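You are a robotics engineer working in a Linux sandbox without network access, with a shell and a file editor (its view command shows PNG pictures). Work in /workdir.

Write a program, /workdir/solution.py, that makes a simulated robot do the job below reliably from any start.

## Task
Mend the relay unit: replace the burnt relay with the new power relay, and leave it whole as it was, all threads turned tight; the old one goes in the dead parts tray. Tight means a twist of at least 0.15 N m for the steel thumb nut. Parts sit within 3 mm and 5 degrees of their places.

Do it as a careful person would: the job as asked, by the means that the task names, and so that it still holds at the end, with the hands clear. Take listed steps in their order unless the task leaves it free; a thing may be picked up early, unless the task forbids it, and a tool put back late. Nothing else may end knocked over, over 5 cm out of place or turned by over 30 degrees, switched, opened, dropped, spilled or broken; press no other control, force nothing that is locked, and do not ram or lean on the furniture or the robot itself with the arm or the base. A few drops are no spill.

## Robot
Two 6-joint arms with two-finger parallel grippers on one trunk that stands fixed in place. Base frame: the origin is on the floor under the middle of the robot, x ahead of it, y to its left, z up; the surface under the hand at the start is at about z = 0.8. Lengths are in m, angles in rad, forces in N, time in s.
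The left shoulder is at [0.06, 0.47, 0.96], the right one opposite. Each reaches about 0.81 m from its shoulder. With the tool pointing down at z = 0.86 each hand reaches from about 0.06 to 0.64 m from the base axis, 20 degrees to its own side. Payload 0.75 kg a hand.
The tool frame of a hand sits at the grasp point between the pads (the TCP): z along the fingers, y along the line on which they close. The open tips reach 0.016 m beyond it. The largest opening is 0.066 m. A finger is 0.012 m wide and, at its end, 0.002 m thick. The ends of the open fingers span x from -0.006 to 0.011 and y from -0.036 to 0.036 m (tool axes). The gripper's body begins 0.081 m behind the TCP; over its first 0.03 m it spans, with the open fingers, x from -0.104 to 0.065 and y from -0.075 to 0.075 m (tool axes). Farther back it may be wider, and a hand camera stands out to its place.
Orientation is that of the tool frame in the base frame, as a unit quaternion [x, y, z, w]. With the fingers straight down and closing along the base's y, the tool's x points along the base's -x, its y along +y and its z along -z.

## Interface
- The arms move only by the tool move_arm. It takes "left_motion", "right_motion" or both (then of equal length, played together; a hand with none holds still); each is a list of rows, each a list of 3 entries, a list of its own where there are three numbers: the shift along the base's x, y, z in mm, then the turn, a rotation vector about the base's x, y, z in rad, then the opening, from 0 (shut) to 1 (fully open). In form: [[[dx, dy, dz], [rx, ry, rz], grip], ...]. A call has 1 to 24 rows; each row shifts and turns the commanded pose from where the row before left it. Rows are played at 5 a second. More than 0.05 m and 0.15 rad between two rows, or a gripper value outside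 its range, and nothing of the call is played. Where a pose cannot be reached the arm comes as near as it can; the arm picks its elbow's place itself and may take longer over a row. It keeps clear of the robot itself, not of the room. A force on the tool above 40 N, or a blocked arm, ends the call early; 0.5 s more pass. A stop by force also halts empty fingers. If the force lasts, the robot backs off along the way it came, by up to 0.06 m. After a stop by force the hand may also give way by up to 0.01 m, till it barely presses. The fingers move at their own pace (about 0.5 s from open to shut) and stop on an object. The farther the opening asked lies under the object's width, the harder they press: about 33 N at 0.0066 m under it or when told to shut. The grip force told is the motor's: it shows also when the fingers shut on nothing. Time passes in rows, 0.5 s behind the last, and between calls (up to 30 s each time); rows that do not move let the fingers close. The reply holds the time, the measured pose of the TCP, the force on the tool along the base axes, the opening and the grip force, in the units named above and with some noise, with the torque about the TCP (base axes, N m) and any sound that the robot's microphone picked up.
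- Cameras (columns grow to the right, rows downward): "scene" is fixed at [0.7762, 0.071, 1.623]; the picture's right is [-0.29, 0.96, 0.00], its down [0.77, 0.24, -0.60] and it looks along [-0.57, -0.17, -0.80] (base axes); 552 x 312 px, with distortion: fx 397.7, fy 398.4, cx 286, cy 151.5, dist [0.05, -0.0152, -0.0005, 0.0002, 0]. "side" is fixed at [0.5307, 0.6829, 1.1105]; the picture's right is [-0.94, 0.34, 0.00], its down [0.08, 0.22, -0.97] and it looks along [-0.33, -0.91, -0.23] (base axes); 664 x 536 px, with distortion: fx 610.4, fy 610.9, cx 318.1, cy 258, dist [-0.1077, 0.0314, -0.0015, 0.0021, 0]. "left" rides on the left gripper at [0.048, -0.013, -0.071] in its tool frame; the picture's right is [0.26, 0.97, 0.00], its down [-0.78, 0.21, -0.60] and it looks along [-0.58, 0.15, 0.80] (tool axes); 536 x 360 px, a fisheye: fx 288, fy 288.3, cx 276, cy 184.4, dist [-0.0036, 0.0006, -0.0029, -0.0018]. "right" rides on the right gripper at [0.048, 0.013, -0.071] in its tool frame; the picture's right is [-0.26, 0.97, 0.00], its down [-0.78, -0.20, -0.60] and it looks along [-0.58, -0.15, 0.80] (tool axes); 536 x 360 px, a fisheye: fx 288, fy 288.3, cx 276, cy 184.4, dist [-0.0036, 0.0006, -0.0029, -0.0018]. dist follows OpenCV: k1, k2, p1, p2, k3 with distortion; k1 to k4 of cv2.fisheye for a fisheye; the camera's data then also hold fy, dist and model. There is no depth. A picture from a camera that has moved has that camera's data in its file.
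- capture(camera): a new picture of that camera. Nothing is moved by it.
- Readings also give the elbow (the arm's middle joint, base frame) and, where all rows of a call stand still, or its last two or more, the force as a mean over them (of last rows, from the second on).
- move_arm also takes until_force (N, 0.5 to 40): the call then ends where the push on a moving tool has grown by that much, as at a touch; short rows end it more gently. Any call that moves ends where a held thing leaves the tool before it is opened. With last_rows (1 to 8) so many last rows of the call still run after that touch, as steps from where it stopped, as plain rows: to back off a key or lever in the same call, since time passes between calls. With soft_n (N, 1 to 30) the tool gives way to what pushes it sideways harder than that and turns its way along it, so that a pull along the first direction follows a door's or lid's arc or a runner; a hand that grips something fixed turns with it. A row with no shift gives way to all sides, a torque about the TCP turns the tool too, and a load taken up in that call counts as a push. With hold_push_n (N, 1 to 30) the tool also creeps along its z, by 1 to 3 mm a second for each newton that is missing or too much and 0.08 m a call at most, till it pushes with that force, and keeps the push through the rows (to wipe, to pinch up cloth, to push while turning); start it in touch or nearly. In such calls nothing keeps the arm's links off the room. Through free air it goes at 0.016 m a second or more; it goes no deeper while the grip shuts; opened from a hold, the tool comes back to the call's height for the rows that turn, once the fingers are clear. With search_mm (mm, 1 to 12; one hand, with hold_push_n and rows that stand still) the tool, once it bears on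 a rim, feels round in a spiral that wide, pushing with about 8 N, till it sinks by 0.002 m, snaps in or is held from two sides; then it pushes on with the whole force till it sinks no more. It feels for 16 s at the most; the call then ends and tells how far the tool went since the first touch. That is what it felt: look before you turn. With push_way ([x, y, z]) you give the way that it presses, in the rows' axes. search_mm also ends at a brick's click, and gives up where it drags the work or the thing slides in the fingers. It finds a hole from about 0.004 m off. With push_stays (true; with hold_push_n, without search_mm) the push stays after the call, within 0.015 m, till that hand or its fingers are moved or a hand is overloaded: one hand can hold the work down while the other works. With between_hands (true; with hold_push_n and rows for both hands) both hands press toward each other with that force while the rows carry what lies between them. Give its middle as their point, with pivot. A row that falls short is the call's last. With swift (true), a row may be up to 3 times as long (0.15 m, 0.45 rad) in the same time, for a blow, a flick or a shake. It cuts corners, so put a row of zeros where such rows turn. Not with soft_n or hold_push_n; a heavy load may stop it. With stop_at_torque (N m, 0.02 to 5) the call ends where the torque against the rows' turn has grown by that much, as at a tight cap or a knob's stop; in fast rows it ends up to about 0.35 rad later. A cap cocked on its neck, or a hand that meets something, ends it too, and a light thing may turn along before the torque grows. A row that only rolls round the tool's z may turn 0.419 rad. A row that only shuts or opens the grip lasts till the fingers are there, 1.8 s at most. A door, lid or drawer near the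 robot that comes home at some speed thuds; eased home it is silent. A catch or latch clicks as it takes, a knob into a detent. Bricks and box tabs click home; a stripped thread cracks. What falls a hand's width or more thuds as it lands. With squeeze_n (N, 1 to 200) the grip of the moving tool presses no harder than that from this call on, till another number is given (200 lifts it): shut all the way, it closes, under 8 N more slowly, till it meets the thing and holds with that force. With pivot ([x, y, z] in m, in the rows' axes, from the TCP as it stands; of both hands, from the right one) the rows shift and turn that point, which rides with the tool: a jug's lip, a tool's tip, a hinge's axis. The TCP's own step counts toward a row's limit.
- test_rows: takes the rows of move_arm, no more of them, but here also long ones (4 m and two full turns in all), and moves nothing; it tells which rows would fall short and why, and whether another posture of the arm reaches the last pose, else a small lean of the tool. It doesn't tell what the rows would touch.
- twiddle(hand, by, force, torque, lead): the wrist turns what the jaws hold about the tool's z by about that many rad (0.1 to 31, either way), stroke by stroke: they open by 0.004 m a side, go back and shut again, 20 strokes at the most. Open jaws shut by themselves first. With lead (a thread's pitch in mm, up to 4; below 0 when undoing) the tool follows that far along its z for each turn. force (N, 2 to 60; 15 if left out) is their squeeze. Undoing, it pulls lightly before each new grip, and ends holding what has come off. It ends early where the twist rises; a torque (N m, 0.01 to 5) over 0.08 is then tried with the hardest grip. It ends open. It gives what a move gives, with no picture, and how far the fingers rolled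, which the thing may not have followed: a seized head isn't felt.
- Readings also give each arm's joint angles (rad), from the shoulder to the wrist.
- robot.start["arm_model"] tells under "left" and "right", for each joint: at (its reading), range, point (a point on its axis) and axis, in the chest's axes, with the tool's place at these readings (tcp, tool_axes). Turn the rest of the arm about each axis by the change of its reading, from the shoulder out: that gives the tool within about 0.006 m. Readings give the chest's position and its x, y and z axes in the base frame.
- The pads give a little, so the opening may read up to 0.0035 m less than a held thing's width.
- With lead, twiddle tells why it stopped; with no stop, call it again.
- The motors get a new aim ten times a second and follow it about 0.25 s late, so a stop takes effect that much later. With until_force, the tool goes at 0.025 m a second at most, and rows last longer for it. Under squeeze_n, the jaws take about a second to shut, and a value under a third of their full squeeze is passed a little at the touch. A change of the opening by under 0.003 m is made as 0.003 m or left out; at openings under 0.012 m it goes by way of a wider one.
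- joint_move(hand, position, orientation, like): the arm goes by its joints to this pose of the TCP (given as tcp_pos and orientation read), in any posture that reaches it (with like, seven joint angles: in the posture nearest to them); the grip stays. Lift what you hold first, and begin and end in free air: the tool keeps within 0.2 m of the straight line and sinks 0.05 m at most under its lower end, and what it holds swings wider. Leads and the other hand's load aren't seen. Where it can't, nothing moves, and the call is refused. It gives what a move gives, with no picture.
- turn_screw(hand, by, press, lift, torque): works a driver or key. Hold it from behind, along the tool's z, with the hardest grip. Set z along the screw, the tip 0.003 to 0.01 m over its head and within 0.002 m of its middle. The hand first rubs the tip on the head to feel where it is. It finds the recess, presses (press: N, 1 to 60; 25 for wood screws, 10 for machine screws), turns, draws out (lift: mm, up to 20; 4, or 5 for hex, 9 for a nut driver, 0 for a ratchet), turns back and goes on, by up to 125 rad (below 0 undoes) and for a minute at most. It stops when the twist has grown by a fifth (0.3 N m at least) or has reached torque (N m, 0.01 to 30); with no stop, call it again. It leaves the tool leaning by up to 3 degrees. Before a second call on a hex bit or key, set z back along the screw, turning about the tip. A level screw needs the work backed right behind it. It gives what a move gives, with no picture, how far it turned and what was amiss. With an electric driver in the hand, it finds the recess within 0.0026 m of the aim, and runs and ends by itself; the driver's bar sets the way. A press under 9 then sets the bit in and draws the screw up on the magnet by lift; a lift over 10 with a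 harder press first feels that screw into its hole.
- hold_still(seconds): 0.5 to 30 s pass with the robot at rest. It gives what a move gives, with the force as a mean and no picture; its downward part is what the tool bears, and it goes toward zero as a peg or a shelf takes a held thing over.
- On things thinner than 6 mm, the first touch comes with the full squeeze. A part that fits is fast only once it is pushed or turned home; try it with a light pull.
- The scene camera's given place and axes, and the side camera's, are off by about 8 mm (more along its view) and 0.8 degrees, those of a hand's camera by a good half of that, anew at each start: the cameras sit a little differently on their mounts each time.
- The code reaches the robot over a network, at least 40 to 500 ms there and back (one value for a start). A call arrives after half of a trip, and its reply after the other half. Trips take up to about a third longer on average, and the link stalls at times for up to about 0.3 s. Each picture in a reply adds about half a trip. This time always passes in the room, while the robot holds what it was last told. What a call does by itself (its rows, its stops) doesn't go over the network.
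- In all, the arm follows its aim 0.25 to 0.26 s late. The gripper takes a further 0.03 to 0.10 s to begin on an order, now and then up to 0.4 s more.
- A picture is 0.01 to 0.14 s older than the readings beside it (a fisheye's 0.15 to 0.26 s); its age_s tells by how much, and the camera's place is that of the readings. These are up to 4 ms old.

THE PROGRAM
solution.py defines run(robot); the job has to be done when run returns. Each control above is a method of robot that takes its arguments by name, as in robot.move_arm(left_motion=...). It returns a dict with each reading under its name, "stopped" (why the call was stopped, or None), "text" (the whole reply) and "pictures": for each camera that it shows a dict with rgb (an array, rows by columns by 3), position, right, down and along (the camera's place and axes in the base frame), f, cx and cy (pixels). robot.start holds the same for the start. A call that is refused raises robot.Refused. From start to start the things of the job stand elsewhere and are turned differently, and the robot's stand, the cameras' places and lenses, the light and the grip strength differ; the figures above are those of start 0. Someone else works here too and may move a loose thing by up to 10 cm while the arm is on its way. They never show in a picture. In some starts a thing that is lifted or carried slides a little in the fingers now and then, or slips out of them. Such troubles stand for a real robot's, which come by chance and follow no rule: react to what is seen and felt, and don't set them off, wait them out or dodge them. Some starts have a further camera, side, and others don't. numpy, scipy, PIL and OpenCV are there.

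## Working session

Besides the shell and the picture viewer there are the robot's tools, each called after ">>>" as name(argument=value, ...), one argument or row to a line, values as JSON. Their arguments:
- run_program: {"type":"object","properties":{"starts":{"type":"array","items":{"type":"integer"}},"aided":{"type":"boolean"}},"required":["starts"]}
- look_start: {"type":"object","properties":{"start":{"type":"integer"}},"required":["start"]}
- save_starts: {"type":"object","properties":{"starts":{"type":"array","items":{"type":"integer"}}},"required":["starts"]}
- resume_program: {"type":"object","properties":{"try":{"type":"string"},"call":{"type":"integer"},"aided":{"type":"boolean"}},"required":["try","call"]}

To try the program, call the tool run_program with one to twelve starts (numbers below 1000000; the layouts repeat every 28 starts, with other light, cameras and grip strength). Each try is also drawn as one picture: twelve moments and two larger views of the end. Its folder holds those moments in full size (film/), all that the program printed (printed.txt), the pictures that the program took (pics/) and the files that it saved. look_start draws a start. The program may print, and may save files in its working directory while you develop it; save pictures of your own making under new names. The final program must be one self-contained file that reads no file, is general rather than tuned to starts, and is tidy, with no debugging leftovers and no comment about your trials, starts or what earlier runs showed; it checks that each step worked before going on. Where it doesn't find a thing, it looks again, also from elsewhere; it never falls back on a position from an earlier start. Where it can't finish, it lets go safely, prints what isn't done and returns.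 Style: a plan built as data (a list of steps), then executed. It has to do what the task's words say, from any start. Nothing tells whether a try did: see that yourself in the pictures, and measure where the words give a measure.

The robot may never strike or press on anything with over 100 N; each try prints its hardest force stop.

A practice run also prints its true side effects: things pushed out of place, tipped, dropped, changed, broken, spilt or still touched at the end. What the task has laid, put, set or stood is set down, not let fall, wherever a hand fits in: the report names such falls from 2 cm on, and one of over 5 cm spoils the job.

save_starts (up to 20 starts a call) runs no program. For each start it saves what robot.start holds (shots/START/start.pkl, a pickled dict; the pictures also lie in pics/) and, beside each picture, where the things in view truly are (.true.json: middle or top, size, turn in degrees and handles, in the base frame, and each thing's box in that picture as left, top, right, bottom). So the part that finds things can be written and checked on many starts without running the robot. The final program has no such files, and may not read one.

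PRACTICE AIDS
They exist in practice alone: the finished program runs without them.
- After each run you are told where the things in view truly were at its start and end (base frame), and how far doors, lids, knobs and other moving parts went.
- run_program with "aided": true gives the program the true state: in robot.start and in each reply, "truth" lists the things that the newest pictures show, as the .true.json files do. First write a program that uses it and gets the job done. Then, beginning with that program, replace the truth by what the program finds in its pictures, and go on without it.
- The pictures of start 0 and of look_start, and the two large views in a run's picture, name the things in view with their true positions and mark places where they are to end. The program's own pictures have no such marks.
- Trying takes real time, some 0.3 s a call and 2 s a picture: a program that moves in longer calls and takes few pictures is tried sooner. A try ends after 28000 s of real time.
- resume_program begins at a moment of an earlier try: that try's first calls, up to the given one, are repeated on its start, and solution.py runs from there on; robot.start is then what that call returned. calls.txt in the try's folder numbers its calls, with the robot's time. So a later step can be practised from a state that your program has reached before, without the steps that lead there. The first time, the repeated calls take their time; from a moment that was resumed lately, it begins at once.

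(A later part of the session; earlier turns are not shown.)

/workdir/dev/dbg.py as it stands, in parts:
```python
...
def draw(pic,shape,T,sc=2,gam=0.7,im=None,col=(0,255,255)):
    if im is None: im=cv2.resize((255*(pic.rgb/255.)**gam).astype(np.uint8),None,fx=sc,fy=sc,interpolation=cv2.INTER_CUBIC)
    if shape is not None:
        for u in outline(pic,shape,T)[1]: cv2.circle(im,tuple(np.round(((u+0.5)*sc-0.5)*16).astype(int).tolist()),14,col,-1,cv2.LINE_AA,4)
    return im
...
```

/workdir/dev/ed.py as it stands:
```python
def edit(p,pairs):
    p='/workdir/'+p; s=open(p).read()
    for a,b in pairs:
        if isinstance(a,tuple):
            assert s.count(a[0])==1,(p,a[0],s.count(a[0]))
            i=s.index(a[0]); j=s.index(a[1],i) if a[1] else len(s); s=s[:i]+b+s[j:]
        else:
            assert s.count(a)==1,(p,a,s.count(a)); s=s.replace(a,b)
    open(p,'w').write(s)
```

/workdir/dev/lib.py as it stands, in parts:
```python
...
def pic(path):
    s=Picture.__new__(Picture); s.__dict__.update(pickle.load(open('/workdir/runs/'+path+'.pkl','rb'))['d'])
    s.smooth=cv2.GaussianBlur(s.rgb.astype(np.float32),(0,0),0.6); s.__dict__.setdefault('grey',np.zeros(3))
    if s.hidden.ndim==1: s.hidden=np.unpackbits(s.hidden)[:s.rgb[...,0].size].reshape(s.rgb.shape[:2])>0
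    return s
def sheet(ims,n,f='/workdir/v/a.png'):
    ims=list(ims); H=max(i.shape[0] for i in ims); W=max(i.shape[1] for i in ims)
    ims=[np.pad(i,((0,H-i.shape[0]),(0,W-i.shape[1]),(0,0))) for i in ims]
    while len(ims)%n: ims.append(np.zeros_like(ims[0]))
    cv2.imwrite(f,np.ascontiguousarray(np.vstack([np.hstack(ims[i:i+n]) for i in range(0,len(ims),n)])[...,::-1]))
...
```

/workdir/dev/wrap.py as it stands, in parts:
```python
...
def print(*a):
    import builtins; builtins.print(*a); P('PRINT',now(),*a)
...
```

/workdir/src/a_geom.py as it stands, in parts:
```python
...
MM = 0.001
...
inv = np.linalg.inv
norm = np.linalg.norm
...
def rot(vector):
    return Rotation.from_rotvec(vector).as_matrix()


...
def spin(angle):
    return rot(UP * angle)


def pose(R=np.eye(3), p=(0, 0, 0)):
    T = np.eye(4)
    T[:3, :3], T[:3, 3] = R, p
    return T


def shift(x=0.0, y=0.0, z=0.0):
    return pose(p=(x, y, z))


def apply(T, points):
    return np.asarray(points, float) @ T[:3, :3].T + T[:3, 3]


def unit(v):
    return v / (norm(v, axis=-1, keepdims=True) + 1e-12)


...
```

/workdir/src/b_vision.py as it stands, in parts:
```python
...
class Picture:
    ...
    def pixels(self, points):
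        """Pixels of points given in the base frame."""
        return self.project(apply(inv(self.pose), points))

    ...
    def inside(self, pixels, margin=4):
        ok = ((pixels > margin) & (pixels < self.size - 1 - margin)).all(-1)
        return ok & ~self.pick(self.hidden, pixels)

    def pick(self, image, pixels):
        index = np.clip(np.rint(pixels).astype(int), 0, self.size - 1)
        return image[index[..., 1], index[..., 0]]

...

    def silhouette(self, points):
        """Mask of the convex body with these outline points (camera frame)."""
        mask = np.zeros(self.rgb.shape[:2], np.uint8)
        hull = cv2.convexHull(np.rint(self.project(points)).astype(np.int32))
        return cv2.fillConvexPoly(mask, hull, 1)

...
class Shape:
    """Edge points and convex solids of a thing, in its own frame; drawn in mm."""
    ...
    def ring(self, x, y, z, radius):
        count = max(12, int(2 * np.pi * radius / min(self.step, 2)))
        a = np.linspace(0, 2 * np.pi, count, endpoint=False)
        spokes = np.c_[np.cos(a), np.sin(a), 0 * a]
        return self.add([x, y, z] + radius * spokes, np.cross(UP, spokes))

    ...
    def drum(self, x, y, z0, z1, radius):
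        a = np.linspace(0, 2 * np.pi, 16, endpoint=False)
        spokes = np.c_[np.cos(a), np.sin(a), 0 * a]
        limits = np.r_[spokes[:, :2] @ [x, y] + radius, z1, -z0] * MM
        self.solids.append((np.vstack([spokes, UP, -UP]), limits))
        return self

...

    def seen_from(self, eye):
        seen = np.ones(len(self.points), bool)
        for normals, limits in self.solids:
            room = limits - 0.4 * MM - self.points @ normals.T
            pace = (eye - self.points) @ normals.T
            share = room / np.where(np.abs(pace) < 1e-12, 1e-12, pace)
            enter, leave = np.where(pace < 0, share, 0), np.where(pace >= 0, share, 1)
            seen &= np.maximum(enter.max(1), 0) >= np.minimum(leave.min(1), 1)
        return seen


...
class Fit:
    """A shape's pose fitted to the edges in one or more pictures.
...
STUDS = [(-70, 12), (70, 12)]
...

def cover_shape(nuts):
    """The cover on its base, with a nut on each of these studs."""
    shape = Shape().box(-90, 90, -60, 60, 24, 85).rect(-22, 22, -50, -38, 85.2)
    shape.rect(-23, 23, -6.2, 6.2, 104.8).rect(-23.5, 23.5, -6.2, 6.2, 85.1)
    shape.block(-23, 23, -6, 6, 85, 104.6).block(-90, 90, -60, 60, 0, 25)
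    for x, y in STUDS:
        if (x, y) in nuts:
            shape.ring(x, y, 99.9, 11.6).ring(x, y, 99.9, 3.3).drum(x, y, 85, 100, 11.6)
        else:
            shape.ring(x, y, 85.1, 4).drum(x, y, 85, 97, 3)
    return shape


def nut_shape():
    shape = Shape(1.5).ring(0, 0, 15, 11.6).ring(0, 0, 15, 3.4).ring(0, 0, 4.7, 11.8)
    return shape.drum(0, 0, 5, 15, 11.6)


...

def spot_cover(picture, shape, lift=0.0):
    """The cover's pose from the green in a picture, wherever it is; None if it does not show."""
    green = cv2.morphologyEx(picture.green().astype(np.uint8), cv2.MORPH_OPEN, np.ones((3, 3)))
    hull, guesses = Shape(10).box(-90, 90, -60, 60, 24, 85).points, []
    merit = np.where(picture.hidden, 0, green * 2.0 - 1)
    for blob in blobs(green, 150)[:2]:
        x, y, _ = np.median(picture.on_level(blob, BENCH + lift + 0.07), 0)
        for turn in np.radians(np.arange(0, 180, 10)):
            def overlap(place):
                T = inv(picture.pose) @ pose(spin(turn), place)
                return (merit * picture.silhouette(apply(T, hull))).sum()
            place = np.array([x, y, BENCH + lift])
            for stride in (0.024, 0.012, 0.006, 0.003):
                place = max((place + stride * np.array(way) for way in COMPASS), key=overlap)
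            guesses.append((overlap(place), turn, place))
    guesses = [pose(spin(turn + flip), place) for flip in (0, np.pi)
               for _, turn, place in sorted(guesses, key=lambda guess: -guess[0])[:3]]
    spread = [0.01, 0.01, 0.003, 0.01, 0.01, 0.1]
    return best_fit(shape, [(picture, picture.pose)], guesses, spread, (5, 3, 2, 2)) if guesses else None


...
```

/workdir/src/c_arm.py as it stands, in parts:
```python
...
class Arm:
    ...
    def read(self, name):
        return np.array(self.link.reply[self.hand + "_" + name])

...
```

View /workdir/v/a.png

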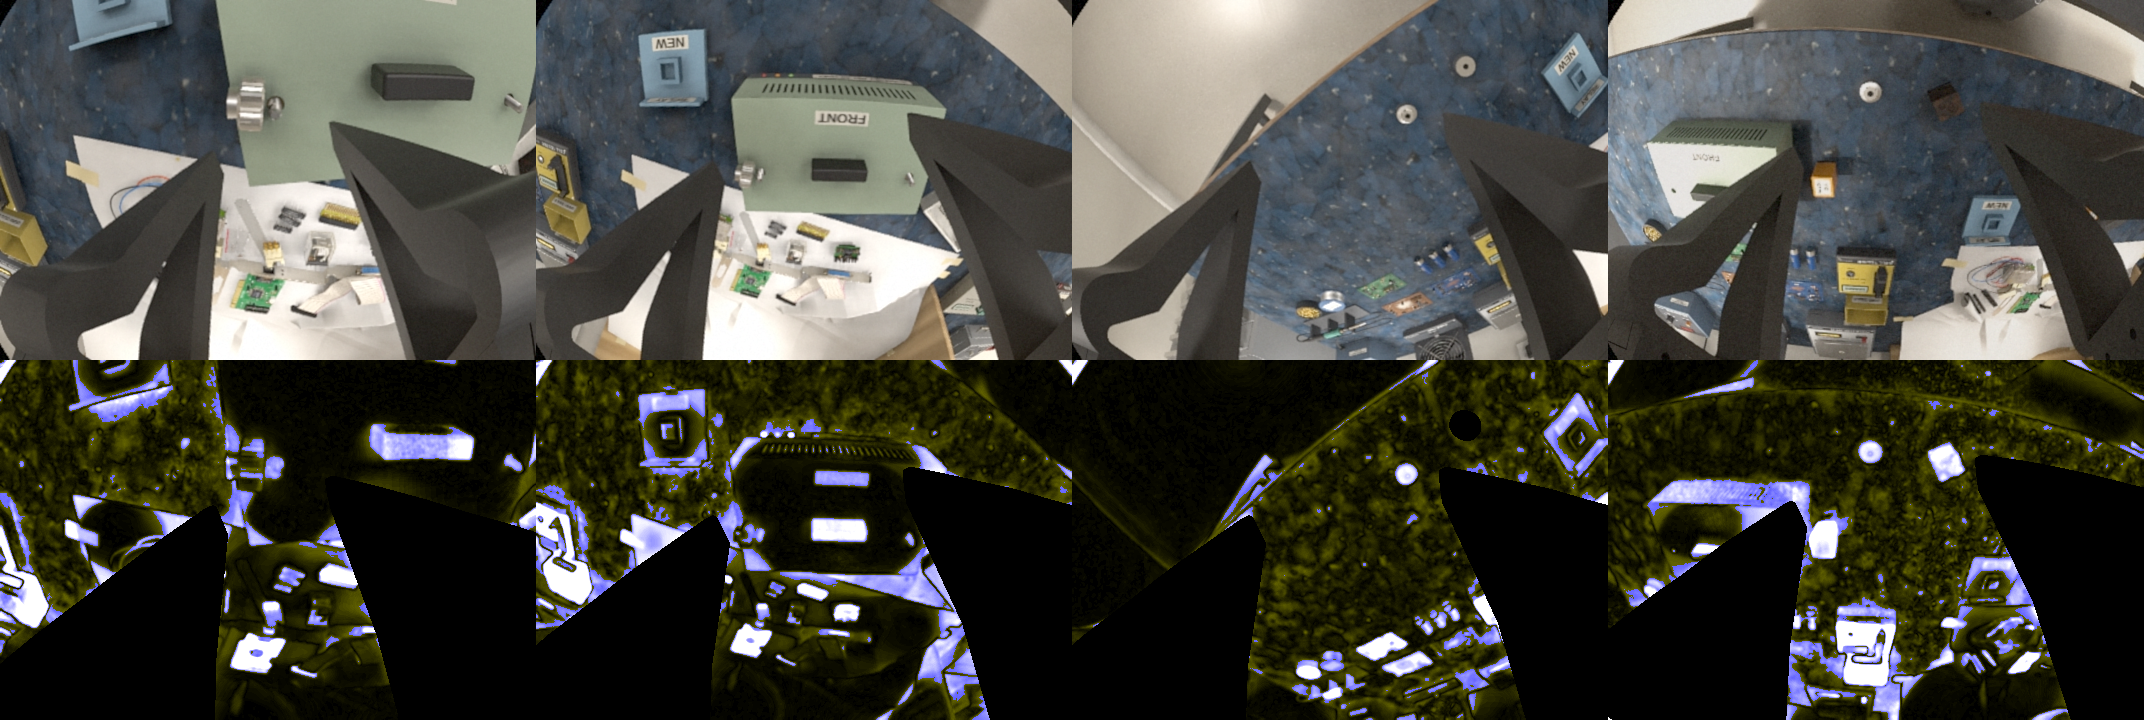

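```bash
cd /workdir && cp -r src /workdir/dev/src_033 && cat > /tmp/e1.py <<'E'
exec(open('dev/ed.py').read())
edit('src/b_vision.py',[
('''def cover_shape(nuts):
    """The cover on its base, with a nut on each of these studs."""''','''def cover_shape(rises=(None, None)):
    """The cover on its base, and on each stud a nut that is undone by this rise, or None."""'''),
('''    for x, y in STUDS:
        if (x, y) in nuts:
            shape.ring(x, y, 99.9, 11.6).ring(x, y, 99.9, 3.3).drum(x, y, 85, 100, 11.6)
        else:
            shape.ring(x, y, 85.1, 4).drum(x, y, 85, 97, 3)
''','''    for (x, y), rise in zip(STUDS, rises):
        if rise is None:
            shape.ring(x, y, 85.1, 4).drum(x, y, 85, 97, 3)
        else:
            top = 99.9 + rise / MM
            shape.ring(x, y, top, 11.6).ring(x, y, top, 3.3).drum(x, y, 85, top, 11.6)
'''),
('''    shape = Shape(1.5).ring(0, 0, 15, 11.6).ring(0, 0, 15, 3.4).ring(0, 0, 4.7, 11.8)
    return shape.drum(0, 0, 5, 15, 11.6)
''','''    shape = Shape(1.5).drum(0, 0, 5, 15, 11.6).drum(0, 0, 0, 5, 7.1)
    for z, radius in ((15, 11.6), (15, 3.4), (4.8, 11.8), (4.8, 7.1), (0, 7.2), (0, 3.3)):
        shape.ring(0, 0, z, radius)
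    return shape
'''),
('''    def seen_from(self, eye):''','''    def resting(self, R, point):
        """The pose with this turn at which the shape's middle is over a point and its lowest edge level with it."""
        points = self.points @ R.T
        return pose(R, point - np.r_[(points.min(0) + points.max(0))[:2] / 2, points[:, 2].min()])

    def seen_from(self, eye):'''),
('''    def silhouette(self, points):''','''    def grain(self, blur):
        """Per pixel, the slope's direction as a complex number of twice its angle; near 1 on a clear edge."""
        slopes = [cv2.Sobel(np.log(self.smooth + 15), cv2.CV_32F, i, 1 - i) / 8 for i in (1, 0)]
        squares = ((slopes[0] + 1j * slopes[1]) ** 2).mean(2)
        squares *= self.inside(np.indices(self.size).T) / (np.abs(squares) + 0.04 ** 2)
        return cv2.GaussianBlur(np.dstack([squares.real, squares.imag]), (0, 0), blur) @ [1, 1j]

    def silhouette(self, points):'''),
('''def spot_cover(picture''','''def spot_tumbled(shots, shape, poses, span, step):
    """Of these poses, each shifted about on the level, those at which the shape's edges best suit the pictures."""
    ticks = np.arange(-span, span + step / 2, step)
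    shifts = np.stack(np.meshgrid(ticks, ticks, 0), -1).reshape(-1, 3)
    merits = np.zeros((len(poses), len(shifts)))
    for shot in shots:
        grain = shot.grain(0.4 * step * shot.focal[0] / norm(shot.pose[:3, 3] - poses[0][:3, 3]))
        for merit, T in zip(merits, poses):
            seen = np.flatnonzero(shape.seen_from(apply(inv(T), shot.pose[:3, 3])))
            seen = seen[np.linspace(0, len(seen) - 1, 30).astype(int)]
            points, ways = apply(T, shape.points[seen]), shape.ways[seen] @ T[:3, :3].T
            along = unit(shot.pixels(points + ways * MM) - shot.pixels(points)) @ [1, 1j]
            merit -= (shot.pick(grain, shot.pixels(points + shifts[:, None])) / along ** 2).real.mean(1)
    return [shift(*shifts[merits[i].argmax()]) @ poses[i] for i in np.argsort(-merits.max(1))[:10]]


def spot_cover(picture'''),
])
E
python3 /tmp/e1.py; cat > dev/t_nut.py <<'E'
exec(open('/workdir/dev/lib.py').read())
import time
TUMBLES=[spin(h)@rot([t,0,0]) for t,n in ((0,1),(0.8,8),(np.pi/2,18),(np.pi,1)) for h in np.arange(n)*2*np.pi/n]
m=nut_shape(); ims=[]
def test(run,ks,near,span,step=0.002):
    ps=[pic('%s/p%03d'%(run,k)) for k in ks]; t0=time.time()
    poses=[m.resting(R,np.r_[near[:2],z]) for z in near[2:] for R in TUMBLES]
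    g=spot_tumbled(ps,m,poses,span,step); t1=time.time()
    fs=[Fit(m,[(s,s.pose) for s in ps],T,[0.003]*3+[0.1,0.1,0.01],(4,3,2,2)) for T in g]
    d=lambda f:'%.2f/%d t%.0f %s'%(f.score,f.count,np.degrees(np.arccos(f.pose[2,2])),np.round(apply(f.pose,[0,0,.0075])*1000))
    print(run,ks,'%.1f %.1f'%(t1-t0,time.time()-t1),getattr(ps[0],'truth',None) and (ps[0].truth['centre'],ps[0].truth['tilt']))
    print('    first',d(fs[0]),'| best',' | '.join(d(f) for f in sorted(fs,key=lambda f:-f.score)[:3]))
    f=max(fs,key=lambda f:f.score)
    for s in ps[:2]:
        c=s.pixels(f.pose[:3,3]).astype(int); im=np.pad(draw(s,m,inv(s.pose)@f.pose,4),((160,160),(160,160),(0,0))); ims.append(im[max(c[1]*4,0):c[1]*4+320,max(c[0]*4,0):c[0]*4+320])
if __name__=='__main__':
    test('038_start17',[63,64,65],[0.33,-0.33,0.8],0.06)
    test('038_start17',[62],[0.33,-0.33,0.8],0.1)
    test('038_start17',[76],[0.36,-0.36,0.8],0.1)
    test('033_start4',[83,84,85],[0.38,-0.6,0.8],0.06)
    test('033_start4',[89,90],[0.53,-0.21,0.8,0.885],0.06)
    test('033_start4',[90],[0.53,-0.21,0.8,0.885],0.1)
    sheet(ims,5)
E
python3 dev/t_nut.py
```

```text
038_start17 [63, 64, 65] 0.8 0.2 ([0.356, -0.36, 0.807], 0)
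    first 0.74/199 t1 [ 363. -360.  808.] | best 0.74/199 t1 [ 363. -360.  808.] | 0.51/137 t24 [ 364. -358.  808.] | 0.47/130 t29 [ 361. -358.  808.]
038_start17 [62] 0.8 0.1 ([0.356, -0.36, 0.807], 0)
    first 0.77/69 t53 [ 369. -358.  808.] | best 0.79/75 t29 [ 367. -359.  805.] | 0.77/69 t53 [ 369. -358.  808.] | 0.74/67 t1 [ 363. -360.  806.]
038_start17 [76] 0.8 0.1 ([0.324, -0.394, 0.807], 180)
    first 0.81/75 t16 [ 332. -394.  805.] | best 0.85/115 t167 [ 332. -394.  805.] | 0.81/75 t16 [ 332. -394.  805.] | 0.68/69 t51 [ 330. -393.  808.]
033_start4 [83, 84, 85] 0.8 0.2 None
    first 0.80/319 t178 [ 396. -568.  803.] | best 0.80/319 t178 [ 396. -568.  803.] | 0.56/143 t35 [ 395. -568.  804.] | 0.55/139 t17 [ 397. -569.  803.]
033_start4 [89, 90] 1.0 0.1 None
    first 0.89/168 t48 [ 575. -147.  893.] | best 0.89/168 t48 [ 575. -147.  893.] | 0.69/211 t93 [ 525. -228.  896.] | 0.47/84 t42 [ 526. -222.  895.]
033_start4 [90] 1.5 0.1 None
    first 0.98/170 t48 [ 577. -147.  890.] | best 0.98/170 t48 [ 577. -147.  890.] | 0.85/136 t89 [ 525. -224.  893.] | 0.81/79 t11 [ 593. -231.  805.]
```

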